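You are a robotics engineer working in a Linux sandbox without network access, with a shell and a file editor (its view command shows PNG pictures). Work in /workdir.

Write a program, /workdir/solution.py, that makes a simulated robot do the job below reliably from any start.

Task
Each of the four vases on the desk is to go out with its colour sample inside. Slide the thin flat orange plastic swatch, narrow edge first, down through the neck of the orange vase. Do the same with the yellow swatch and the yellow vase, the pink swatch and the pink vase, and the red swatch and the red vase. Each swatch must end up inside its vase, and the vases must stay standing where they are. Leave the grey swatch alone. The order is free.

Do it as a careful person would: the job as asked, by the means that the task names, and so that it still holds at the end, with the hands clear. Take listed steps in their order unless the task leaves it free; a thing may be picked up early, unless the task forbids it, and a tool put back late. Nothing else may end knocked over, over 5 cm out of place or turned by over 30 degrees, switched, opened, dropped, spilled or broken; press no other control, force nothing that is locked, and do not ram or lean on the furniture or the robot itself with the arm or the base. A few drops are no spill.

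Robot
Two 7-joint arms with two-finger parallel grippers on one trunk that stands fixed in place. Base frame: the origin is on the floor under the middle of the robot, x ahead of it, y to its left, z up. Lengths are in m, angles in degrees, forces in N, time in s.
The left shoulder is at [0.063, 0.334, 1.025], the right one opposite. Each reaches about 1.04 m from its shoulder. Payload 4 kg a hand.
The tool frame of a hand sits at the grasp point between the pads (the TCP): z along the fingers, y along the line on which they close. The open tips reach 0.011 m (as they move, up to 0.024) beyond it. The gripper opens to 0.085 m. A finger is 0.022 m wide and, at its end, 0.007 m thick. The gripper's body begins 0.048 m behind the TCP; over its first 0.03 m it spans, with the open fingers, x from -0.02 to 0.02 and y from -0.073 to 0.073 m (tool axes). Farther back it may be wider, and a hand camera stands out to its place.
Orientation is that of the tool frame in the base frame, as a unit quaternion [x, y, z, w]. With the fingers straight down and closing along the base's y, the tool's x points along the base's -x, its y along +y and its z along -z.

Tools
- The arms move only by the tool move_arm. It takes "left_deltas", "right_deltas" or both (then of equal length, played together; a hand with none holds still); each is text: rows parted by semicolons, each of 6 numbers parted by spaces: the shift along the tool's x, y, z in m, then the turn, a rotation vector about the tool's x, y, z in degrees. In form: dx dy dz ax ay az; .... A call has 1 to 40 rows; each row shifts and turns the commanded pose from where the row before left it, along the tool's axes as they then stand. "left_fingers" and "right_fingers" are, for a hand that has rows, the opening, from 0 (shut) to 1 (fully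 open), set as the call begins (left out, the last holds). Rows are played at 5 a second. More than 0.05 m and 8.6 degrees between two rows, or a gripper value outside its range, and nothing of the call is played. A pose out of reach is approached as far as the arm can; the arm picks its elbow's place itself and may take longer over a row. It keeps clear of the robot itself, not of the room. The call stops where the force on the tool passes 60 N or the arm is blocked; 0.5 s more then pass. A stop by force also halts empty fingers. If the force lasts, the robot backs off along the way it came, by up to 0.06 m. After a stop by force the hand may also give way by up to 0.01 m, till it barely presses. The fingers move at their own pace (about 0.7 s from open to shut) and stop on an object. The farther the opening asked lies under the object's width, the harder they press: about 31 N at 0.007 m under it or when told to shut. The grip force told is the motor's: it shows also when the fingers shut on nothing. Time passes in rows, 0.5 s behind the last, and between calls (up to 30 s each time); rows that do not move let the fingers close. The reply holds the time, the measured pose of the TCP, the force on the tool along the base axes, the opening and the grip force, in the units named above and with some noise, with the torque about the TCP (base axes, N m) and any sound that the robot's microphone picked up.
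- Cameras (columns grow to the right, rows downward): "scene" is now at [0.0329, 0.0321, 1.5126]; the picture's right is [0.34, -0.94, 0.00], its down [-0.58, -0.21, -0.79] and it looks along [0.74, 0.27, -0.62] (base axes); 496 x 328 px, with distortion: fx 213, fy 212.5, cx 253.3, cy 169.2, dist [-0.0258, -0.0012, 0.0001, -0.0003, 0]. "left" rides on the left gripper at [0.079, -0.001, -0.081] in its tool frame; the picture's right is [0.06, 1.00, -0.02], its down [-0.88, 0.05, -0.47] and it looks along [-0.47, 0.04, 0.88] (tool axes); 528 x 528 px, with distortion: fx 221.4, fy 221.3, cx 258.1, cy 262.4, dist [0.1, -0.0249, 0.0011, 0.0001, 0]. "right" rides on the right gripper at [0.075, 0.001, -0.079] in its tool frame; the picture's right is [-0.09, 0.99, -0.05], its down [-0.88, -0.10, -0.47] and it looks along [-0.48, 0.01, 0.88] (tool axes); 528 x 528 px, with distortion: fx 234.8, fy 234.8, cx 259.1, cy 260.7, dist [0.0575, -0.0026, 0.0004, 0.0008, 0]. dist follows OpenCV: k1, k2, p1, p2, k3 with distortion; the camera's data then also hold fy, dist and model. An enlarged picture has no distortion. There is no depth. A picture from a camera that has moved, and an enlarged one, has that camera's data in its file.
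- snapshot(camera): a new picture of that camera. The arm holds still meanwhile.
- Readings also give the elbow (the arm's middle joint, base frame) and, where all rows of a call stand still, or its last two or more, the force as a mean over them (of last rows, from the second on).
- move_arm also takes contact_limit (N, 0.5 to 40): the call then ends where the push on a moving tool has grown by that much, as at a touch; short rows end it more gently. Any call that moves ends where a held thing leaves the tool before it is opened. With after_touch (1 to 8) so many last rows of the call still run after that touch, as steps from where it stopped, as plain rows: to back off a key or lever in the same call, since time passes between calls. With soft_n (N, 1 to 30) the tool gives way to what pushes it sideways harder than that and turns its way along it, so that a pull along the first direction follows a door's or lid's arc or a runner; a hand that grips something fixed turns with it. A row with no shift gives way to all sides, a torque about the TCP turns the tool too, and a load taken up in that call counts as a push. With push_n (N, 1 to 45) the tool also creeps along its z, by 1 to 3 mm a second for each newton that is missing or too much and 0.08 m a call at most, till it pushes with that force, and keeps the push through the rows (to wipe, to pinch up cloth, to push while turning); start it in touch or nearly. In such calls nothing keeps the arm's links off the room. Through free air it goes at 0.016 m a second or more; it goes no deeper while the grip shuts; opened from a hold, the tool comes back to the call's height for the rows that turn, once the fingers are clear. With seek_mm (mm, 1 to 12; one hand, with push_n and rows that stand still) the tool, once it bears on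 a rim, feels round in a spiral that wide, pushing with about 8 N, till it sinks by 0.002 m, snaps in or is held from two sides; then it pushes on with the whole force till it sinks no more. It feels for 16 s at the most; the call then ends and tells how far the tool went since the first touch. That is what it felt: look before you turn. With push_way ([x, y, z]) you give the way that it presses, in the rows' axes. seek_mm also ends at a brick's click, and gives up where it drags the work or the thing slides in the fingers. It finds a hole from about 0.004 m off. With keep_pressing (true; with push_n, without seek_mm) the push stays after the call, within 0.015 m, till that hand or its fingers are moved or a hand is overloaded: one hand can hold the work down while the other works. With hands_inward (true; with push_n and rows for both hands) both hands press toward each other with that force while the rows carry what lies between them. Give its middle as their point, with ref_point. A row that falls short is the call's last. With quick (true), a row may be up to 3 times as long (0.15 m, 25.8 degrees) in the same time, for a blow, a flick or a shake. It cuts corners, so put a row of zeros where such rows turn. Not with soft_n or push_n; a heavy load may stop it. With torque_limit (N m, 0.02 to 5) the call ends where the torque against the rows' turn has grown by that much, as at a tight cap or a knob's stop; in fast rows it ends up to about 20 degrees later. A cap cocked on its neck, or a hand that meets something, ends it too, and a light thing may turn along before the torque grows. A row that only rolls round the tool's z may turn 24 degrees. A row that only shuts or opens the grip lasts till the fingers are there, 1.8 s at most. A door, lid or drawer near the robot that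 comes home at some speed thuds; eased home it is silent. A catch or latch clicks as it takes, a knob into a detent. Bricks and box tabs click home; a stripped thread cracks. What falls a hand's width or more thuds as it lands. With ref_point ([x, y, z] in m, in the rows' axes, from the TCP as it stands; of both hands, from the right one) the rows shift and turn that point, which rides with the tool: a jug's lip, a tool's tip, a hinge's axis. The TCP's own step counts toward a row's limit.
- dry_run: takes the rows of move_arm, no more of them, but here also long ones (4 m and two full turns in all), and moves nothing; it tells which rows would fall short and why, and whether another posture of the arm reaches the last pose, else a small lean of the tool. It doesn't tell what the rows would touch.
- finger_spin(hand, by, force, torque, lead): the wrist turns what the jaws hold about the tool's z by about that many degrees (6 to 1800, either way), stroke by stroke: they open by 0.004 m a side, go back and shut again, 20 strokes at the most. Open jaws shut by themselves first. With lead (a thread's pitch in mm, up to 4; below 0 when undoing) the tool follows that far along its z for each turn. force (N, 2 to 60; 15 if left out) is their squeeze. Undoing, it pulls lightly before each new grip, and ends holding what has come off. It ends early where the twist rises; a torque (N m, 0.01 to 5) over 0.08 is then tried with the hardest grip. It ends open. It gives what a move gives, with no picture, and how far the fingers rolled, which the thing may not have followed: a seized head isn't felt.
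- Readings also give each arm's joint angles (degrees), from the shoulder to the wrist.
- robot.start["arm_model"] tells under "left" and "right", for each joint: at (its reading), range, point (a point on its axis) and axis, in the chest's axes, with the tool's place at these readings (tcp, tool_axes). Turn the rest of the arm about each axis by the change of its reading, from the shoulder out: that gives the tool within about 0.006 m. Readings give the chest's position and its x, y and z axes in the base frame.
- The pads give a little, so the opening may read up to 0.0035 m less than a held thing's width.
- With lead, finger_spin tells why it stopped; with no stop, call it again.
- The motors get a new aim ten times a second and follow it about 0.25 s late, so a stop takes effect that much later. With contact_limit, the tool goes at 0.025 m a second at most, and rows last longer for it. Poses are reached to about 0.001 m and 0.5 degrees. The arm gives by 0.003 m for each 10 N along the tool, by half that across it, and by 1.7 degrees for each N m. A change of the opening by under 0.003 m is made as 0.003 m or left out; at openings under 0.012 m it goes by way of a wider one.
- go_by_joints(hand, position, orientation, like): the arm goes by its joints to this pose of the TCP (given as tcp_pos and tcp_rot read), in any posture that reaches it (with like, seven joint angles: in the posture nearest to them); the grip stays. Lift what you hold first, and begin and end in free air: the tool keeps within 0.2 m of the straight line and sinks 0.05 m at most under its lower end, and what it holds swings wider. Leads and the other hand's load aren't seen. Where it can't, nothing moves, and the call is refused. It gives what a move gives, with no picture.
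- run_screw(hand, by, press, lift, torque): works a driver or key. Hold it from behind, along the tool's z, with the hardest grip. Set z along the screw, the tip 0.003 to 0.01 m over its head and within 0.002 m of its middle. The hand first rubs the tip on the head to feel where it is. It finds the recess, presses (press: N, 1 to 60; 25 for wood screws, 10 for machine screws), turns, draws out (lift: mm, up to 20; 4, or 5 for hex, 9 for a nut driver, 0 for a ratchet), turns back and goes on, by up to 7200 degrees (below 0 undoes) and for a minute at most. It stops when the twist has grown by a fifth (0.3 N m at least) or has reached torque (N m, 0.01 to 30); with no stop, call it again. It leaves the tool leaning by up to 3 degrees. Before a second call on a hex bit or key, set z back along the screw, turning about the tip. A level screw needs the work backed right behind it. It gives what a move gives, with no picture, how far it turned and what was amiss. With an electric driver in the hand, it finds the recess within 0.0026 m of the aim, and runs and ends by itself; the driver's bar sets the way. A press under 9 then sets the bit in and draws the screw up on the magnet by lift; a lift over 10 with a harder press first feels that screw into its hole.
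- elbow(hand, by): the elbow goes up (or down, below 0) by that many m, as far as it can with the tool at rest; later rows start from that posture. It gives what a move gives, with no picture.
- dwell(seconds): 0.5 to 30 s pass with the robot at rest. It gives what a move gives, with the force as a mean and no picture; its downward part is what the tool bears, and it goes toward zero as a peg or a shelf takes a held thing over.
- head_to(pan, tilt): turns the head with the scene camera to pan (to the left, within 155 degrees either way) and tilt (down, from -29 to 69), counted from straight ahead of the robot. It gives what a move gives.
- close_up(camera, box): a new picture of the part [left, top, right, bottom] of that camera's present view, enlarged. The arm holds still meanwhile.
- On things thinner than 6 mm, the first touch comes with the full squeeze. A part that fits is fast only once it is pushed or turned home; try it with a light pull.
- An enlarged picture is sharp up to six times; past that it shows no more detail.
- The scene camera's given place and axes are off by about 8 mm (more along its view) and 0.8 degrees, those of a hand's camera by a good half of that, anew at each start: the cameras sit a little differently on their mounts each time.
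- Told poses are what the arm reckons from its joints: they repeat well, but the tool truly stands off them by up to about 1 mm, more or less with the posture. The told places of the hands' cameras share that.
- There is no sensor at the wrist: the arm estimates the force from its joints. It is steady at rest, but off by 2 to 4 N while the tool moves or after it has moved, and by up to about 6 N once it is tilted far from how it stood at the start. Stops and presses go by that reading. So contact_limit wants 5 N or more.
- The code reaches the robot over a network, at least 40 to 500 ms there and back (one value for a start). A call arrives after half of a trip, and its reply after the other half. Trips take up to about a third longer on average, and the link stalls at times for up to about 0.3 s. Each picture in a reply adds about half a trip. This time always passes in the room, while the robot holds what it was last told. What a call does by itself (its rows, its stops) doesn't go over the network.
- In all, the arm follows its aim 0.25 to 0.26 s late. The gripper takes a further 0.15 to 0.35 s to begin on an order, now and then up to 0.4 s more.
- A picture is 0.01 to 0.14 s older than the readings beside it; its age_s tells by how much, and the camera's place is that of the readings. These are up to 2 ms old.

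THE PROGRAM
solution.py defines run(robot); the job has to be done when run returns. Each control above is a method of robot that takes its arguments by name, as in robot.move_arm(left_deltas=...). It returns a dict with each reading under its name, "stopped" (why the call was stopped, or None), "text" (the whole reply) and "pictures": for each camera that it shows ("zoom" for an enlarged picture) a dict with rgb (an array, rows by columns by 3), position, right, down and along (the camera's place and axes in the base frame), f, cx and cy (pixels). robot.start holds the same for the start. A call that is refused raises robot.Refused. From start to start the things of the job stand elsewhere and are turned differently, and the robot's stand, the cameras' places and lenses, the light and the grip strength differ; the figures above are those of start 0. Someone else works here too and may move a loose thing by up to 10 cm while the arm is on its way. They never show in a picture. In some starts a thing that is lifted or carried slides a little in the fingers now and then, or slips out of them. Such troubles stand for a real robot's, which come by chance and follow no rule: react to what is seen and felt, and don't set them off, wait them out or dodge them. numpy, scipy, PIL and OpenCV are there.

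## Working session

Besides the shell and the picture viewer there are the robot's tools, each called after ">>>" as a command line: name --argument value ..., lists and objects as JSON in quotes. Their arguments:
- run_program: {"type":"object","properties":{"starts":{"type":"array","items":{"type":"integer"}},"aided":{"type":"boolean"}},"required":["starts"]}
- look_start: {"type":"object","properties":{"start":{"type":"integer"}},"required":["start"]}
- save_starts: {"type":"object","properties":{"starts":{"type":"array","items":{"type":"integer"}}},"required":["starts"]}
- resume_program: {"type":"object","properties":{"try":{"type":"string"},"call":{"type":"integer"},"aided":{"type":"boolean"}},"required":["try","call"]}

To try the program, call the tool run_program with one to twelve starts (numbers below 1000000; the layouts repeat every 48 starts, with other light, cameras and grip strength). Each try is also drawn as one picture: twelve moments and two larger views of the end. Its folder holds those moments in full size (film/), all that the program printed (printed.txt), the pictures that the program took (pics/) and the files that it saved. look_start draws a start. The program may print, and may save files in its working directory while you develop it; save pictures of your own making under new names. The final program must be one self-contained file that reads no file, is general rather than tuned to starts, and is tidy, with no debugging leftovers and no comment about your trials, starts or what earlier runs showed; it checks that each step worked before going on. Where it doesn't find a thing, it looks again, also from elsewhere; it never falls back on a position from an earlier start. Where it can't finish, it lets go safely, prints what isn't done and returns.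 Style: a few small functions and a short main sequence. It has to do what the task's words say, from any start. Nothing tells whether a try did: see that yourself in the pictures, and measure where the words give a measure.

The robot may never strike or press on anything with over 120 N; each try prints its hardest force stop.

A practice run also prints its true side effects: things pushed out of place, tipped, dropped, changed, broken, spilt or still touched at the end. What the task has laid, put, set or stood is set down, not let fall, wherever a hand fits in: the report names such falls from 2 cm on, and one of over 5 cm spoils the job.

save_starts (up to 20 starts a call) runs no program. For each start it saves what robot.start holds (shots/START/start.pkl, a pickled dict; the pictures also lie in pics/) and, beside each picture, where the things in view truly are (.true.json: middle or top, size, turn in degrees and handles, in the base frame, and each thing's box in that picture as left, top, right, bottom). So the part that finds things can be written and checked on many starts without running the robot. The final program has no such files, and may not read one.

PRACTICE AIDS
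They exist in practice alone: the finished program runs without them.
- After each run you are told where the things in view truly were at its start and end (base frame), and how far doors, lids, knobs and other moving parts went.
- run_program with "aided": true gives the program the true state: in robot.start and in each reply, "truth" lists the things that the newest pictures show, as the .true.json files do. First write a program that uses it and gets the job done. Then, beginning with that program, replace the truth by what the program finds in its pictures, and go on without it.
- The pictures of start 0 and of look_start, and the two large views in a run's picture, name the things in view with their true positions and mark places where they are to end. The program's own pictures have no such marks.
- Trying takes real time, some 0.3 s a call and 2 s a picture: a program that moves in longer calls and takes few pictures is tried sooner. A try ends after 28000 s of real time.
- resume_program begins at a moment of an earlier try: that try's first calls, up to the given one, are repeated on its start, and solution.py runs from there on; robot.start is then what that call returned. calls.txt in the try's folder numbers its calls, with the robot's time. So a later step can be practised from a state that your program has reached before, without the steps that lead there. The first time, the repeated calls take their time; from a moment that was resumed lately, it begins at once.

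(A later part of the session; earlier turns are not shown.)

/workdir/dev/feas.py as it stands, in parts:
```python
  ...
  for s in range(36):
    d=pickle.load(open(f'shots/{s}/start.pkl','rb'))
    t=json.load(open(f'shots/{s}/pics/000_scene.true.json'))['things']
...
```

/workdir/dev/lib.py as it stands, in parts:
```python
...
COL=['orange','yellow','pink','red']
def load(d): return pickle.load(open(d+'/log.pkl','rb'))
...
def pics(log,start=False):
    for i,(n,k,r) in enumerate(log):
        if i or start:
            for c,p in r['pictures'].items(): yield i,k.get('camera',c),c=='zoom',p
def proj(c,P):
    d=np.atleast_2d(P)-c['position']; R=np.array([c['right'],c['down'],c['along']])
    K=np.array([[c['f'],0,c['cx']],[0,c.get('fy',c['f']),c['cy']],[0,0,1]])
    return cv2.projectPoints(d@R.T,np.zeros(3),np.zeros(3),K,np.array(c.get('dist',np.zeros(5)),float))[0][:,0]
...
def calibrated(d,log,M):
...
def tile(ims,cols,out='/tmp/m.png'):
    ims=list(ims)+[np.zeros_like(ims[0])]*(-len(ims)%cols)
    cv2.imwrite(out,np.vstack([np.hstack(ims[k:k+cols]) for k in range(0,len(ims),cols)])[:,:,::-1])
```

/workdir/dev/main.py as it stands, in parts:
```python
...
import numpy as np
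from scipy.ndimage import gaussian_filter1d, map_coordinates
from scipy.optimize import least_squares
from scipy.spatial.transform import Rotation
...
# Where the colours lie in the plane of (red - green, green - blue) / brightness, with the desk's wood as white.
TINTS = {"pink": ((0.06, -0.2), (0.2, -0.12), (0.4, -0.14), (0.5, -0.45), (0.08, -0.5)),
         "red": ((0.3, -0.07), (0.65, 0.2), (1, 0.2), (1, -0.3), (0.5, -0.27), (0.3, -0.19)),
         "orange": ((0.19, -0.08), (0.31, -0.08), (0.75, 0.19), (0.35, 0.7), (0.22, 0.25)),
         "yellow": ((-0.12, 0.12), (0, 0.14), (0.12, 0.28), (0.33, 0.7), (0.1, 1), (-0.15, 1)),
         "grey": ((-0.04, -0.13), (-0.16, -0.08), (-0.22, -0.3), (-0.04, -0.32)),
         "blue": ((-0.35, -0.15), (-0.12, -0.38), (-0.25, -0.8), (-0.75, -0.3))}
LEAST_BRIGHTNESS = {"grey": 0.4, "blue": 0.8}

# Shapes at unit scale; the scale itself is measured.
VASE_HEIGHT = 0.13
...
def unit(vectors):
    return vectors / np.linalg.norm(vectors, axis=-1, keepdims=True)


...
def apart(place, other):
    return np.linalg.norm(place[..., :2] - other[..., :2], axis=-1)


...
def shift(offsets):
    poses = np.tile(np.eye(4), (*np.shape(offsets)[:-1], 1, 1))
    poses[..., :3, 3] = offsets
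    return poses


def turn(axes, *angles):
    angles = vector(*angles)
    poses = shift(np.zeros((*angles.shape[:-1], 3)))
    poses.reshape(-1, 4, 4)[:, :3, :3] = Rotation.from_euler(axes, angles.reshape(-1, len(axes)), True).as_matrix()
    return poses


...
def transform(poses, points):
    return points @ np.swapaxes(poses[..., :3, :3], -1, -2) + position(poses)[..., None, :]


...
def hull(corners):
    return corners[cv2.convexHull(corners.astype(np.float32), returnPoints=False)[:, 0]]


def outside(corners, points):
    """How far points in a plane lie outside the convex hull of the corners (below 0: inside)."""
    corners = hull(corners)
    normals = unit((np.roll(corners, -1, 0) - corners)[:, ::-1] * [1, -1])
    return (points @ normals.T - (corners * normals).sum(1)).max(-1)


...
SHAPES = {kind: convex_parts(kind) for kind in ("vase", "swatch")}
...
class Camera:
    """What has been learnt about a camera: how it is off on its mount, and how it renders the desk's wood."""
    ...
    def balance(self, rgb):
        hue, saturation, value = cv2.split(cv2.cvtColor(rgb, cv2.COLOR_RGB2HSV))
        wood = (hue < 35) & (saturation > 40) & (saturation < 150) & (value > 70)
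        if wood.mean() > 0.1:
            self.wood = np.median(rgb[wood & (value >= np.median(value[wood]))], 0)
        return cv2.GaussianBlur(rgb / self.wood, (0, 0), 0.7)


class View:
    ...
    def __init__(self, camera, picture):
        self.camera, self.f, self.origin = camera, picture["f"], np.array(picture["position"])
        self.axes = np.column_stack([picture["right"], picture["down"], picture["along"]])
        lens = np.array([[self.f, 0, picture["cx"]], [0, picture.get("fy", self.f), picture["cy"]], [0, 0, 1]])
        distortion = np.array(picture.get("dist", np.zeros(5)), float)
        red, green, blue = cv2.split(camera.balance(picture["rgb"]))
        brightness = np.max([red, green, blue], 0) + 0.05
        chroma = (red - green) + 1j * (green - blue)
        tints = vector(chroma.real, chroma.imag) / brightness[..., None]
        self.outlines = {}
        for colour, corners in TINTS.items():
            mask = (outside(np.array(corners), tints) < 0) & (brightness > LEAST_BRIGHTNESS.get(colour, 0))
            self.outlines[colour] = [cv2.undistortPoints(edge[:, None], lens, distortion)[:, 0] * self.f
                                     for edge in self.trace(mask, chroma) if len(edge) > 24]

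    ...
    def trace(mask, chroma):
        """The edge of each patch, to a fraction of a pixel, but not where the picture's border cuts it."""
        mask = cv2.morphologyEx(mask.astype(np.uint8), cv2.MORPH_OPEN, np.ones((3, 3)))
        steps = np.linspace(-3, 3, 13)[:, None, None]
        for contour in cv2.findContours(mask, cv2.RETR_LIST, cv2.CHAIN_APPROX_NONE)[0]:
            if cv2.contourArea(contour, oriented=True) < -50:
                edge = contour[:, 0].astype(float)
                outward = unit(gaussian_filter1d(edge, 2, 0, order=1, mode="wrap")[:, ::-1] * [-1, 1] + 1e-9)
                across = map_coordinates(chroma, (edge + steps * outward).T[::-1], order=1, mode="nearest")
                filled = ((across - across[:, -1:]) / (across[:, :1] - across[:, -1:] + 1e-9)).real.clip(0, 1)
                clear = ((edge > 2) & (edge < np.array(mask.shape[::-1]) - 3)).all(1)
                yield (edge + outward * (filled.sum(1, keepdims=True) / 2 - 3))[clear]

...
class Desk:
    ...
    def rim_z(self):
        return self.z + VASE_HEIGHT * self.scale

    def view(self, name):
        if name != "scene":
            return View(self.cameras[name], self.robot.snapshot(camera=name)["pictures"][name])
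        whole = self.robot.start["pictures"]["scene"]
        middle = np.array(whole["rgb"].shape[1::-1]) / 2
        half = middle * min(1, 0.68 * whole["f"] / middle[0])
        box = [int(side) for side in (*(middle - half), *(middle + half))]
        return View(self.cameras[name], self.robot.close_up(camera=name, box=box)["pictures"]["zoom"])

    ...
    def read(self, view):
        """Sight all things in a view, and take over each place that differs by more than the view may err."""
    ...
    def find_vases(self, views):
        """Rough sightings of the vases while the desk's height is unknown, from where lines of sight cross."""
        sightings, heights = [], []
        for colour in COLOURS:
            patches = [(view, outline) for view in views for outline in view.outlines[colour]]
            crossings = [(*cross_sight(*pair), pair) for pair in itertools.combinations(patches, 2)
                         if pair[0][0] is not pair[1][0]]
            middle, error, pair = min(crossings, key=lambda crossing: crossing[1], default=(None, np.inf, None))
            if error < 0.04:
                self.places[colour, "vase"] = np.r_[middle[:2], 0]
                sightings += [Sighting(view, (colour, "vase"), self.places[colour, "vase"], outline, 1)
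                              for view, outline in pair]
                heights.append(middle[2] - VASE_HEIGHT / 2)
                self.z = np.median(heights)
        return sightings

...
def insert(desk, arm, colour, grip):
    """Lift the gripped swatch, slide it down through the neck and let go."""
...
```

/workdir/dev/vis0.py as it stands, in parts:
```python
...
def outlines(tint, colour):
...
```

View /tmp/m.png

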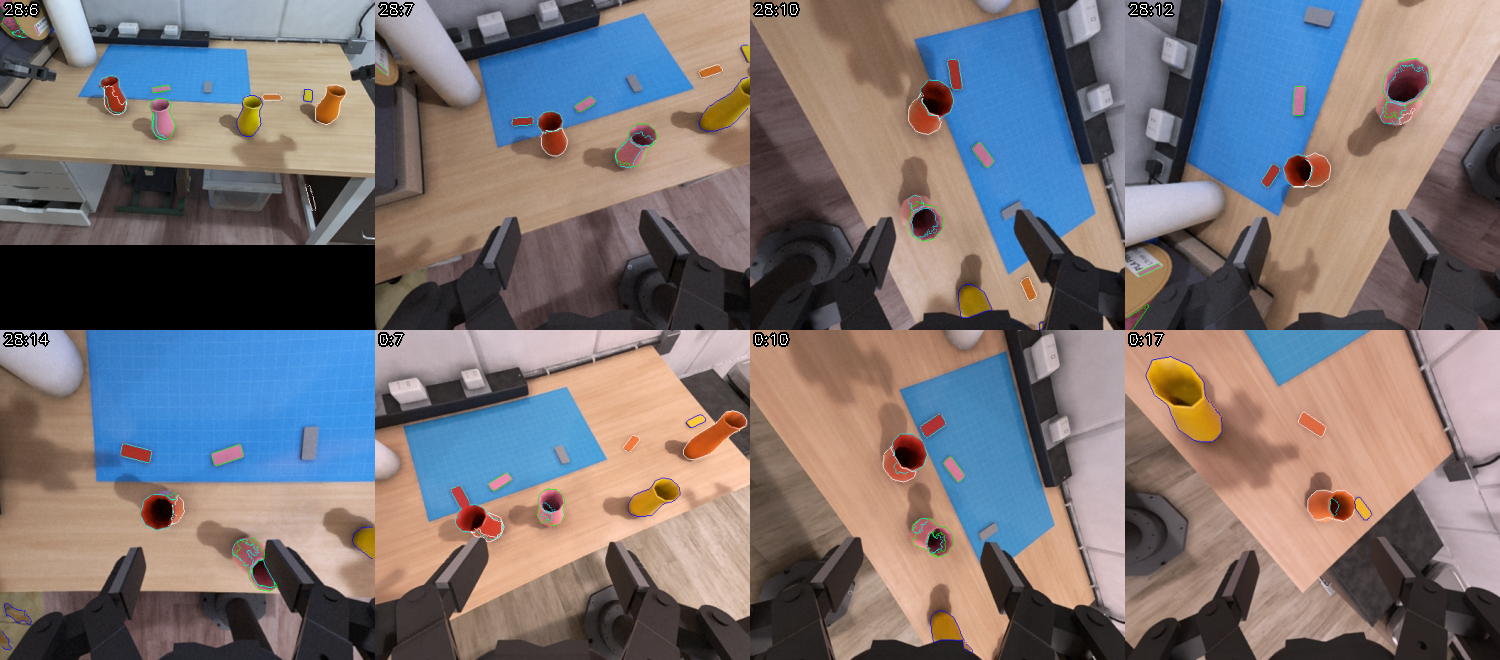

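```bash
cd /workdir && ls shots/0 shots/0/pics && python3 -c "
import json;print(str(json.load(open('shots/0/pics/000_scene.true.json')))[:900])"; ls /tmp/*.npy /tmp/*.pkl /tmp/*.py 2>/dev/null; sed -n 1,60p dev/col2.py
```

```text
shots/0:
pics
start.pkl

shots/0/pics:
000_left.json
000_left.png
000_left.true.json
000_right.json
000_right.png
000_right.true.json
000_scene.json
000_scene.png
000_scene.true.json
{'time_s': 0.0, 'things': [{'name': 'colour swatch', 'centre': [0.832, -0.062, 0.8], 'size': [0.074, 0.032, 0.005], 'yaw': -54.0, 'tilt': 0, 'foot_top_z': [0.797, 0.803], 'box': [319, 186, 335, 193]}, {'name': 'printed vase', 'centre': [0.734, -0.258, 0.867], 'size': [0.085, 0.085, 0.138], 'yaw': 18.0, 'tilt': 0, 'foot_top_z': [0.797, 0.936], 'box': [365, 187, 393, 221]}, {'name': 'colour swatch', 'centre': [0.859, -0.34, 0.8], 'size': [0.074, 0.032, 0.005], 'yaw': 102.0, 'tilt': 0, 'foot_top_z': [0.797, 0.803], 'box': [389, 197, 399, 203]}, {'name': 'printed vase', 'centre': [0.589, 0.023, 0.867], 'size': [0.085, 0.085, 0.138], 'yaw': -42.0, 'tilt': 0, 'foot_top_z': [0.797, 0.936], 'box': [292, 195, 315, 231]}, {'name': 'colour swatch', 'centre': [0.798, 0.435, 0.803], 'size': [0.074, 0.032, 0.005], 'yaw': -67.0, 'tilt': 0, 'foot_top_z': [0.8, 0.806], 'box': [223, 170, 237, 175]}, {'nam
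/tmp/c.py
/tmp/px.pkl
/tmp/s1.npy
/tmp/sw.py
import sys; sys.path.insert(0,'dev')
from lib import *
from PIL import Image
def chroma(rgb):
    hsv=cv2.cvtColor(rgb,cv2.COLOR_RGB2HSV); m=(hsv[...,0]<35)&(hsv[...,1]>40)&(hsv[...,1]<150)&(hsv[...,2]>80)
    m&=hsv[...,2]>=np.median(hsv[...,2][m])
    w=np.median(rgb[m],0)
    n=cv2.GaussianBlur(rgb.astype('f4'),(0,0),0.7)/w.astype('f4')
    t=n.max(-1)+0.05
    return np.dstack([(n[...,0]-n[...,1])/t,(n[...,1]-n[...,2])/t])
S=800
def pix(c): return np.clip(((c+[0.5,0.6])/1.6*S).astype(int),0,S-1)
H=np.zeros((S,S)); pts=[]
for d in sorted(glob.glob('runs/00[78]*')):
    log=load(d); T=truth(log)
    for i,cam,zoom,p in pics(log):
        if cam=='scene' and not zoom: continue
        c=chroma(p['rgb']); q=pix(c.reshape(-1,2)); np.add.at(H,(q[:,1],q[:,0]),1)
        if cam=='scene' or i>21: continue
        for col in COL:
            u=proj(p,T[col,'swatch']['centre'])[0].round().astype(int)
            if 0<=u[0]<528 and 0<=u[1]<528 and np.linalg.norm(p['position']-T[col,'swatch']['centre'])<.55: pts.append((col,pix(c[u[1],u[0]])))
im=np.dstack([np.clip(np.log1p(cv2.GaussianBlur(H,(0,0),1))*45,0,255).astype('u1')]*3).copy()
for g in np.arange(-0.4,1.01,0.2):
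    q=pix(np.array([g,g])); im[::3,q[0]]=(0,160,0); im[q[1],::3]=(0,160,0); cv2.putText(im,f'{g:.1f}',(q[0],12),0,.4,(0,255,0)); cv2.putText(im,f'{g:.1f}',(0,q[1]),0,.4,(0,255,0))
C={'orange':(255,128,0),'yellow':(255,255,0),'pink':(255,0,255),'red':(255,0,0)}
for col,q in pts: cv2.circle(im,tuple(map(int,q)),2,C[col],-1)
Image.fromarray(im).save('dev/a.png')
```

```bash
cd /workdir && cat > dev/tints.py <<'EOF'
"""Median tints of all truly identified things."""
import sys; sys.path.insert(0,'dev')
from lib import *
import main as M, json
def ident(lists):
    V={};S={}
    for t in lists:
        for a,b in zip(t,t[1:]):
            if 'swatch' in a['name'] and 'vase' in b['name']: S[tuple(b['centre'][:2])]=a
        for b in t:
            if 'vase' in b['name']: V[tuple(b['centre'][:2])]=b
    keys=[]
    for k in sorted(V,key=lambda k:k[1]):
        if not keys or np.hypot(*np.subtract(k,keys[-1]))>.02: keys.append(k)
    if len(keys)!=4: return {}
    out={}
    for c,k in zip(COL,keys):
        out[c,'vase']=V[k]
        if k in S: out[c,'swatch']=S[k]
    return out
def sample(cam,p,T,tag,out):
    n=cam.balance(p['rgb']); br=n.max(-1)+.05; t=np.dstack([n[...,0]-n[...,1],n[...,1]-n[...,2]])/br[...,None]
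    anyc=np.any([M.outside(np.array(M.TINTS[c]),t)<0.03 for c in M.COLOURS],0)
    for (c,kind),x in T.items():
        sc=x['size'][2]/.13 if kind=='vase' else x['size'][0]/.07
        P=M.shift([*x['centre'][:2],x['foot_top_z'][0]])@M.turn('Z',x['yaw'])
        if M.unit(np.array(x['centre'])-p['position'])@p['along']<.62: continue
        m=np.zeros(br.shape,np.uint8)
        for part in M.SHAPES[kind]: cv2.fillConvexPoly(m,M.hull(proj(p,M.transform(P,part*sc))).round().astype(np.int32),1)
        m=cv2.erode(m,np.ones((3,3)))>0
        if m.sum()<40 or (m&anyc).sum()<.6*m.sum(): continue
        px=t[m&anyc]; out.append((tag,c,kind,np.median(px,0),px[np.random.choice(len(px),40)],np.median(p['rgb'][m&anyc],0),cam.wood))
out=[]
for d in sorted(glob.glob('runs/00[789]*'))+sorted(glob.glob('runs/0[1-9]*')):
    log=load(d); T=ident([r.get('truth') or [] for n,k,r in log[:9]][::-1]); cams={k:M.Camera() for k in('scene','left','right')}
    for j,(i,cam,z,p) in enumerate(pics(log)):
        if j<9: sample(cams[cam],p,T,(d[5:],i,cam),out)
        elif j<150 and cam!='scene':
            if j%3==0: sample(cams[cam],p,{k:v for k,v in T.items() if k[1]=='vase'},(d[5:],i,cam),out)
            else: cams[cam].balance(p['rgb'])
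for s in range(36):
    st=pickle.load(open(f'shots/{s}/start.pkl','rb'))
    T=ident([json.load(open(f'shots/{s}/pics/000_{c}.true.json'))['things'] for c in('left','right','scene')])
    for c,p in st['pictures'].items(): sample(M.Camera(),p,{k:v for k,v in T.items() if k[1]=='vase'},(f'shot{s}',0,c),out)
pickle.dump(out,open('/tmp/tints.pkl','wb'))
EOF
cat > dev/tintplot.py <<'EOF'
import sys; sys.path.insert(0,'dev')
from lib import *
import main as M
out=pickle.load(open('/tmp/tints.pkl','rb')); print(len(out),len({o[0][0] for o in out}))
S=700; pix=lambda c:tuple(((np.array(c)+[.25,.55])/1.55*S).astype(int).tolist())
C={'orange':(255,140,0),'yellow':(220,220,0),'pink':(255,0,255),'red':(255,0,0)}
ims=[np.zeros((S,S,3),np.uint8) for _ in range(2)]
for k in np.random.permutation(len(out)):
    tag,c,kind,med,px,*_=out[k]
    cv2.circle(ims[0],pix(med),2 if kind=='vase' else 4,C[c],-1 if kind=='vase' else 1)
    for q in px: cv2.circle(ims[1],pix(q),0,C[c])
for im in ims:
    for g in np.arange(-.4,1.01,.2):
        q=pix([g,g]); cv2.putText(im,f'{g:.1f}',(q[0],12),0,.4,(0,255,0)); cv2.putText(im,f'{g:.1f}',(0,q[1]),0,.4,(0,255,0))
        if 0<=q[0]<S: im[::5,q[0]]=(0,100,0)
        if q[1]<S: im[q[1],::5]=(0,100,0)
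    for c in C: cv2.polylines(im,[np.array([pix(q) for q in M.TINTS[c]])],True,(200,200,200))
tile(ims,2)
EOF
OMP_NUM_THREADS=1 python3 dev/tints.py && python3 dev/tintplot.py
```

```text
1538 57
```

View /tmp/m.png

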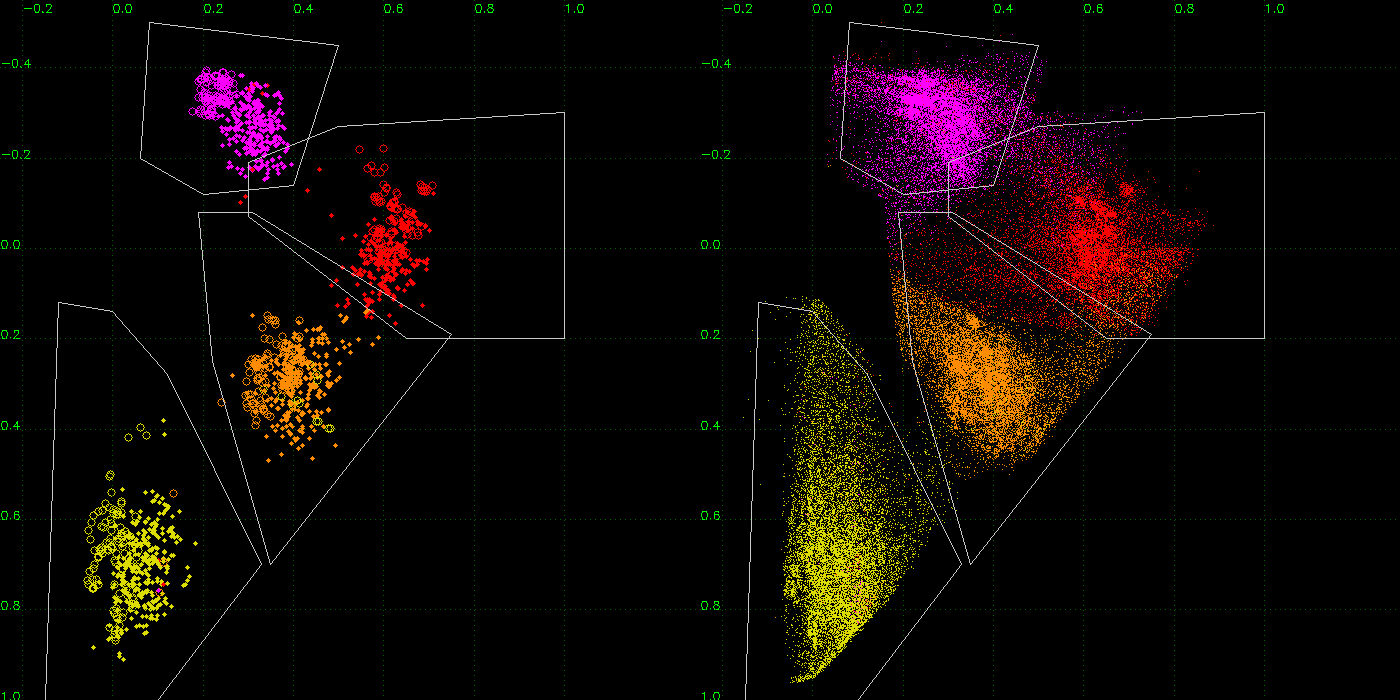

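```bash
cd /workdir && python3 - <<'EOF'
import pickle,numpy as np
np.set_printoptions(suppress=True,linewidth=200,precision=2)
out=pickle.load(open('/tmp/tints.pkl','rb'))
for nm,f in (('first',lambda t:t[0][0]=='0' and t[1]<=8),('survey',lambda t:8<t[1]<22),('later',lambda t:t[1]>=22),('shots scene',lambda t:t[0][0]=='s' and t[2]=='scene'),('shots hand',lambda t:t[0][0]=='s' and t[2]!='scene')):
    for kind in('vase','swatch'):
        print(nm,kind,*[(c,len(v:=[o[3][0]-o[3][1] for o in out if o[1]==c and o[2]==kind and f(o[0]) and -.2<o[3][0]-o[3][1]]),np.percentile(v,[0,5,50,95,100]) if v else '') for c in('orange','red')])
print([(o[0],o[1],o[5],o[6]) for o in out if o[1] in('red','orange') and .33<o[3][0]-o[3][1]<.41][:14])
EOF
```

```text
first vase ('orange', 71, array([-0.04, -0.02,  0.07,  0.18,  0.21])) ('red', 66, array([0.37, 0.42, 0.58, 0.73, 0.74]))
first swatch ('orange', 50, array([-0.08, -0.04,  0.07,  0.17,  0.19])) ('red', 50, array([0.54, 0.55, 0.68, 0.8 , 0.82]))
survey vase ('orange', 64, array([0.08, 0.09, 0.19, 0.36, 0.42])) ('red', 71, array([0.4 , 0.43, 0.56, 0.7 , 0.74]))
survey swatch ('orange', 66, array([-0.1 , -0.04,  0.09,  0.2 ,  0.25])) ('red', 64, array([0.57, 0.58, 0.69, 0.82, 0.85]))
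later vase ('orange', 45, array([-0.04,  0.02,  0.13,  0.26,  0.28])) ('red', 42, array([0.39, 0.43, 0.57, 0.71, 0.74]))
later swatch ('orange', 0, '') ('red', 0, '')
shots scene vase ('orange', 34, array([-0.08, -0.05,  0.06,  0.18,  0.22])) ('red', 23, array([0.46, 0.49, 0.58, 0.72, 0.75]))
shots scene swatch ('orange', 0, '') ('red', 0, '')
shots hand vase ('orange', 50, array([-0.12, -0.02,  0.08,  0.2 ,  0.3 ])) ('red', 35, array([0.45, 0.48, 0.62, 0.72, 0.83]))
shots hand swatch ('orange', 0, '') ('red', 0, '')
[(('008_start12', 18, 'right'), 'orange', array([112.5,  42. ,   6. ]), array([219., 208., 180.])), (('008_start13', 18, 'right'), 'orange', array([106.,  36.,   6.]), array([181., 134., 106.])), (('008_start18', 18, 'right'), 'orange', array([109.,  40.,  13.]), array([198., 175., 145.])), (('008_start22', 6, 'left'), 'red', array([154.,  65.,  39.]), array([201., 179., 160.])), (('008_start24', 18, 'right'), 'orange', array([96., 33.,  2.]), array([174., 170., 139.])), (('009_start0', 21, 'right'), 'orange', array([136.,  49.,  15.]), array([207., 159., 136.])), (('009_start10', 125, 'right'), 'red', array([146. ,  95.5,  73. ]), array([213., 198., 166.])), (('009_start10', 290, 'right'), 'red', array([135.,  88.,  59.]), array([195., 180., 151.])), (('009_start18', 21, 'right'), 'orange', array([119.,  44.,  14.]), array([208., 185., 153.])), (('009_start22', 7, 'left'), 'red', array([161.,  69.,  43.]), array([206., 183., 164.])), (('009_start22', 10, 'left'), 'red', array([137.,  53.,  38.]), array([205., 180., 159.])), (('009_start22', 12, 'left'), 'red', array([156.,  53.,  33.]), array([204., 179., 159.])), (('009_start22', 14, 'left'), 'red', array([131.,  55.,  38.]), array([195., 171., 153.])), (('009_start22', 21, 'right'), 'orange', array([109.,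  31.,   2.]), array([190., 150., 135.]))]
```

```bash
cd /workdir && python3 - <<'EOF'
import re
s=open('dev/main.py').read()
old=s[s.index('TINTS = {"pink"'):s.index('         "yellow": ((-0.12')]
new='''TINTS = {"pink": ((0.06, -0.2), (0.2, -0.08), (0.38, -0.08), (0.5, -0.45), (0.08, -0.5)),
         "red": ((0.3, -0.19), (0.27, 0), (0.32, 0.16), (0.65, 0.26), (1, 0.2), (1, -0.3), (0.5, -0.27)),
         "orange": ((0.19, -0.08), (0.31, -0.08), (0.9, 0), (0.35, 0.7), (0.22, 0.25)),
'''
s=s.replace(old,new)
s=s.replace('''LEAST_BRIGHTNESS = {"grey": 0.4, "blue": 0.8}
''','''LEAST_BRIGHTNESS = {"grey": 0.4, "blue": 0.8}
REDNESS = {"red": (0.29, 2), "orange": (-2, 0.5)}  # of a patch as a whole: single pixels of these two look alike
''')
s=s.replace('from scipy.ndimage import gaussian_filter1d, map_coordinates\n','from scipy import ndimage\n')
s=s.replace('gaussian_filter1d(','ndimage.gaussian_filter1d(').replace('map_coordinates(','ndimage.map_coordinates(')
s=s.replace('''            self.outlines[colour] = [cv2''','''            patches, count = ndimage.label(ndimage.binary_opening(mask, np.ones((3, 3))))
            redness = ndimage.mean(tints @ (1, -1), patches, np.arange(count) + 1)
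            least, most = REDNESS.get(colour, (-2, 2))
            mask = np.r_[False, (least < redness) & (redness < most)][patches]
            self.outlines[colour] = [cv2''')
s=s.replace('''        mask = cv2.morphologyEx(mask.astype(np.uint8), cv2.MORPH_OPEN, np.ones((3, 3)))
''','').replace('cv2.findContours(mask, cv2','cv2.findContours(mask.astype(np.uint8), cv2')
s=s.replace('''            middle, error, pair = min(crossings, key=lambda crossing: crossing[1], default=(None, np.inf, None))
''','''            crossings = [crossing for crossing in crossings if all(apart(crossing[0], taken) > 0.05 for taken in self.places.values())]
            middle, error, pair = min(crossings, key=lambda crossing: crossing[1], default=(None, np.inf, None))
''').replace('''        sightings, heights = [], []
''','''        sightings, heights, self.places = [], [], {}
''')
open('dev/main.py','w').write(s)
EOF
cat > /tmp/c.py <<'EOF'
import sys; sys.path.insert(0,'dev')
from lib import *
import main as M
np.set_printoptions(suppress=True,linewidth=200,precision=2)
for d in sys.argv[1:]:
    log=load(d); desk=calibrated(d,log,M)
    T=[t for j in range(0,min(22,len(log))) for t in log[j][2].get('truth') or []]
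    v0=[t for t in T if 'vase' in t['name']][0]
    E={k:min(M.apart(p,np.array(t['centre'])) for t in T if k[1] in t['name'])*1e3 for k,p in desk.places.items()}
    print(d[5:],'z',round((desk.z-v0['foot_top_z'][0])*1e3,1),'rim',round((desk.rim_z()-v0['foot_top_z'][1])*1e3,1),*[f"{k[0][0]}{k[1][0]}{E[k]:.1f}{desk.places[k] if E[k]>10 else ''}" for k in sorted(desk.places,key=lambda k:(k[1],desk.places[k][1]))])
EOF
cp /tmp/c.py dev/calib2.py; rm -f runs/*/desk.pkl; export OMP_NUM_THREADS=1
(python3 /tmp/c.py runs/009_start{0,3,8,10} runs/008_start{12,14} runs/007* & python3 /tmp/c.py runs/009_start{13,18,22,28} runs/008_start{20,24}; wait) 2>&1 | tail -22
```

```text
009_start13 z 1.8 rim 2.1 ys2.6 os1.5 gs0.5 ps1.4 rs1.6 ov1.4 yv0.6 pv0.1 rv0.0
009_start18 z 0.9 rim 0.3 ys0.5 os0.5 gs0.5 ps0.8 rs0.7 ov0.8 yv0.3 pv0.5 rv1.0
009_start22 z 1.0 rim 0.9 ys2.2 os2.0 gs1.2 ps0.6 rs1.6 ov1.2 yv2.0 pv1.1 rv1.3
009_start28 z 1.6 rim 0.4 ys2.0 os0.9 gs0.8 ps0.3 rs0.7 ov0.9 yv1.0 pv0.9 rv1.3
008_start20 z -0.5 rim 0.5 ys2.7 os1.7 gs1.1 ps0.8 rs1.2 ov1.8 yv1.6 pv0.2 rv0.9
008_start24 z -1.3 rim -1.5 ys1.3 os0.9 gs260.0[  0.83  -0.07 353.1 ] ps2.1 rs3.6 ov0.7 yv1.6 pv0.6 rv1.0
009_start0 z 0.6 rim 0.3 ys0.4 os0.5 gs237.2[0.85 0.2  7.07] ps2.3 rs3.2 ov1.0 yv2.1 pv2.1 rv2.3
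009_start3 z -1.2 rim -0.7 ys1.2 os1.0 gs1.1 ps1.0 rs2.9 ov0.8 yv1.1 pv0.4 rv0.7
009_start8 z 0.7 rim 0.5 ys1.7 os1.4 gs1.6 ps1.5 rs1.6 ov1.1 yv1.6 pv0.8 rv2.4
009_start10 z 1.2 rim 1.1 ys1.2 os0.8 gs0.5 ps1.1 rs1.0 ov1.3 yv0.9 pv0.8 rv0.7
008_start12 z 2.3 rim 2.1 ys0.4 os0.7 gs0.8 ps1.5 rs3.7 ov0.5 yv0.8 pv1.2 rv1.5
008_start14 z 0.6 rim 0.4 ys2.6 os1.4 gs265.5[0.85 0.13 2.38] ps1.0 rs1.9 ov2.2 yv0.3 pv0.6 rv0.5
007_start17 z -2.0 rim -1.7 ys1.5 os1.5 gs1.5 ps0.7 rs0.9 ov1.3 yv0.7 pv1.2 rv1.5
```

```bash
cd /workdir && export OMP_NUM_THREADS=1
(python3 dev/sights.py /tmp/s1.npy runs/009_start{0,3,8,10} & python3 dev/sights.py /tmp/s2.npy runs/009_start{13,18,22,28}; wait) 2>&1 | tail -5
cat > dev/sightstat.py <<'EOF'
import numpy as np
np.set_printoptions(suppress=True,linewidth=200,precision=1)
A=np.vstack([np.load('/tmp/s1.npy'),np.load('/tmp/s2.npy')])
st,i,scene,vase,e,share,d,steep,axial,formal=A.T
for nm,m in (('scene vase',(scene>0)),('hand vase',(scene==0)&(vase>0)),('swatch',(vase==0)&(e<.04))):
    print(nm,m.sum())
    for key,x,edges in (('share',share,(0,.45,.55,.65,.8,.9,2)),('dist',d,(0,.2,.3,.45,.6,.8,2)),('formal',formal*1e3,(0,1,1.5,2,3,4,6,9,100))):
        print('  ',key,*[f'<{b} n{k.sum()} {np.percentile(e[k]*1e3,[50,95,100])}' for a,b in zip(edges,edges[1:]) if (k:=m&(x>=a)&(x<b)).any()])
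EOF
python3 dev/sightstat.py
```

```text
scene vase 1722
   share <0.45 n7 [1.5 5.1 5.1] <0.55 n8 [1.1 1.5 1.6] <0.65 n22 [1.2 1.6 2.2] <0.8 n7 [0.4 0.6 0.6] <0.9 n75 [0.6 1.4 1.9] <2 n1603 [0.6 1.3 2.3]
   dist <2 n1722 [0.6 1.5 5.1]
   formal <6 n395 [0.6 1.8 1.9] <9 n1327 [0.6 1.1 5.1]
hand vase 570
   share <0.45 n41 [ 1.4  5.  13.1] <0.55 n105 [1.2 4.9 9.5] <0.65 n84 [ 1.   6.4 14.8] <0.8 n70 [0.6 2.9 3.6] <0.9 n99 [0.7 2.5 3.1] <2 n171 [0.5 2.3 6.3]
   dist <0.2 n5 [2.5 2.6 2.6] <0.3 n44 [1.3 3.8 4.8] <0.45 n396 [ 0.8  3.1 14.8] <0.6 n77 [ 0.4  5.2 13.1] <0.8 n38 [0.6 5.5 9.5] <2 n10 [0.6 3.9 6.3]
   formal <1 n1 [1. 1. 1.] <1.5 n48 [1.  2.5 2.6] <2 n195 [0.7 2.4 4.8] <3 n181 [0.7 2.2 3.6] <4 n61 [0.9 4.9 5.2] <6 n49 [0.8 2.8 3.3] <9 n17 [2.8 6.8 7.4] <100 n18 [ 5.  13.4 14.8]
swatch 1061
   share <0.45 n11 [2.5 4.5 5.4] <0.55 n31 [3.3 4.3 5.2] <0.65 n47 [2.  6.1 6.4] <0.8 n96 [ 2.3 10.8 14.1] <0.9 n74 [1.9 7.9 8.9] <2 n802 [1.3 3.3 9.5]
   dist <0.2 n155 [1.2 3.1 7. ] <0.3 n73 [1.1 4.  5.4] <0.45 n591 [ 1.4  3.5 10.5] <0.6 n149 [2.1 7.2 9.4] <0.8 n65 [ 2.1  9.2 12.4] <2 n28 [ 2.3 12.7 14.1]
   formal <1 n28 [1.2 2.1 2.4] <1.5 n160 [1.3 4.  7. ] <2 n152 [1.3 3.4 5.3] <3 n476 [ 1.3  3.1 10.5] <4 n122 [2.  5.8 6.5] <6 n85 [1.9 7.7 9.4] <9 n22 [3.4 8.9 9.5] <100 n16 [ 8.2 13.1 14.1]
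```

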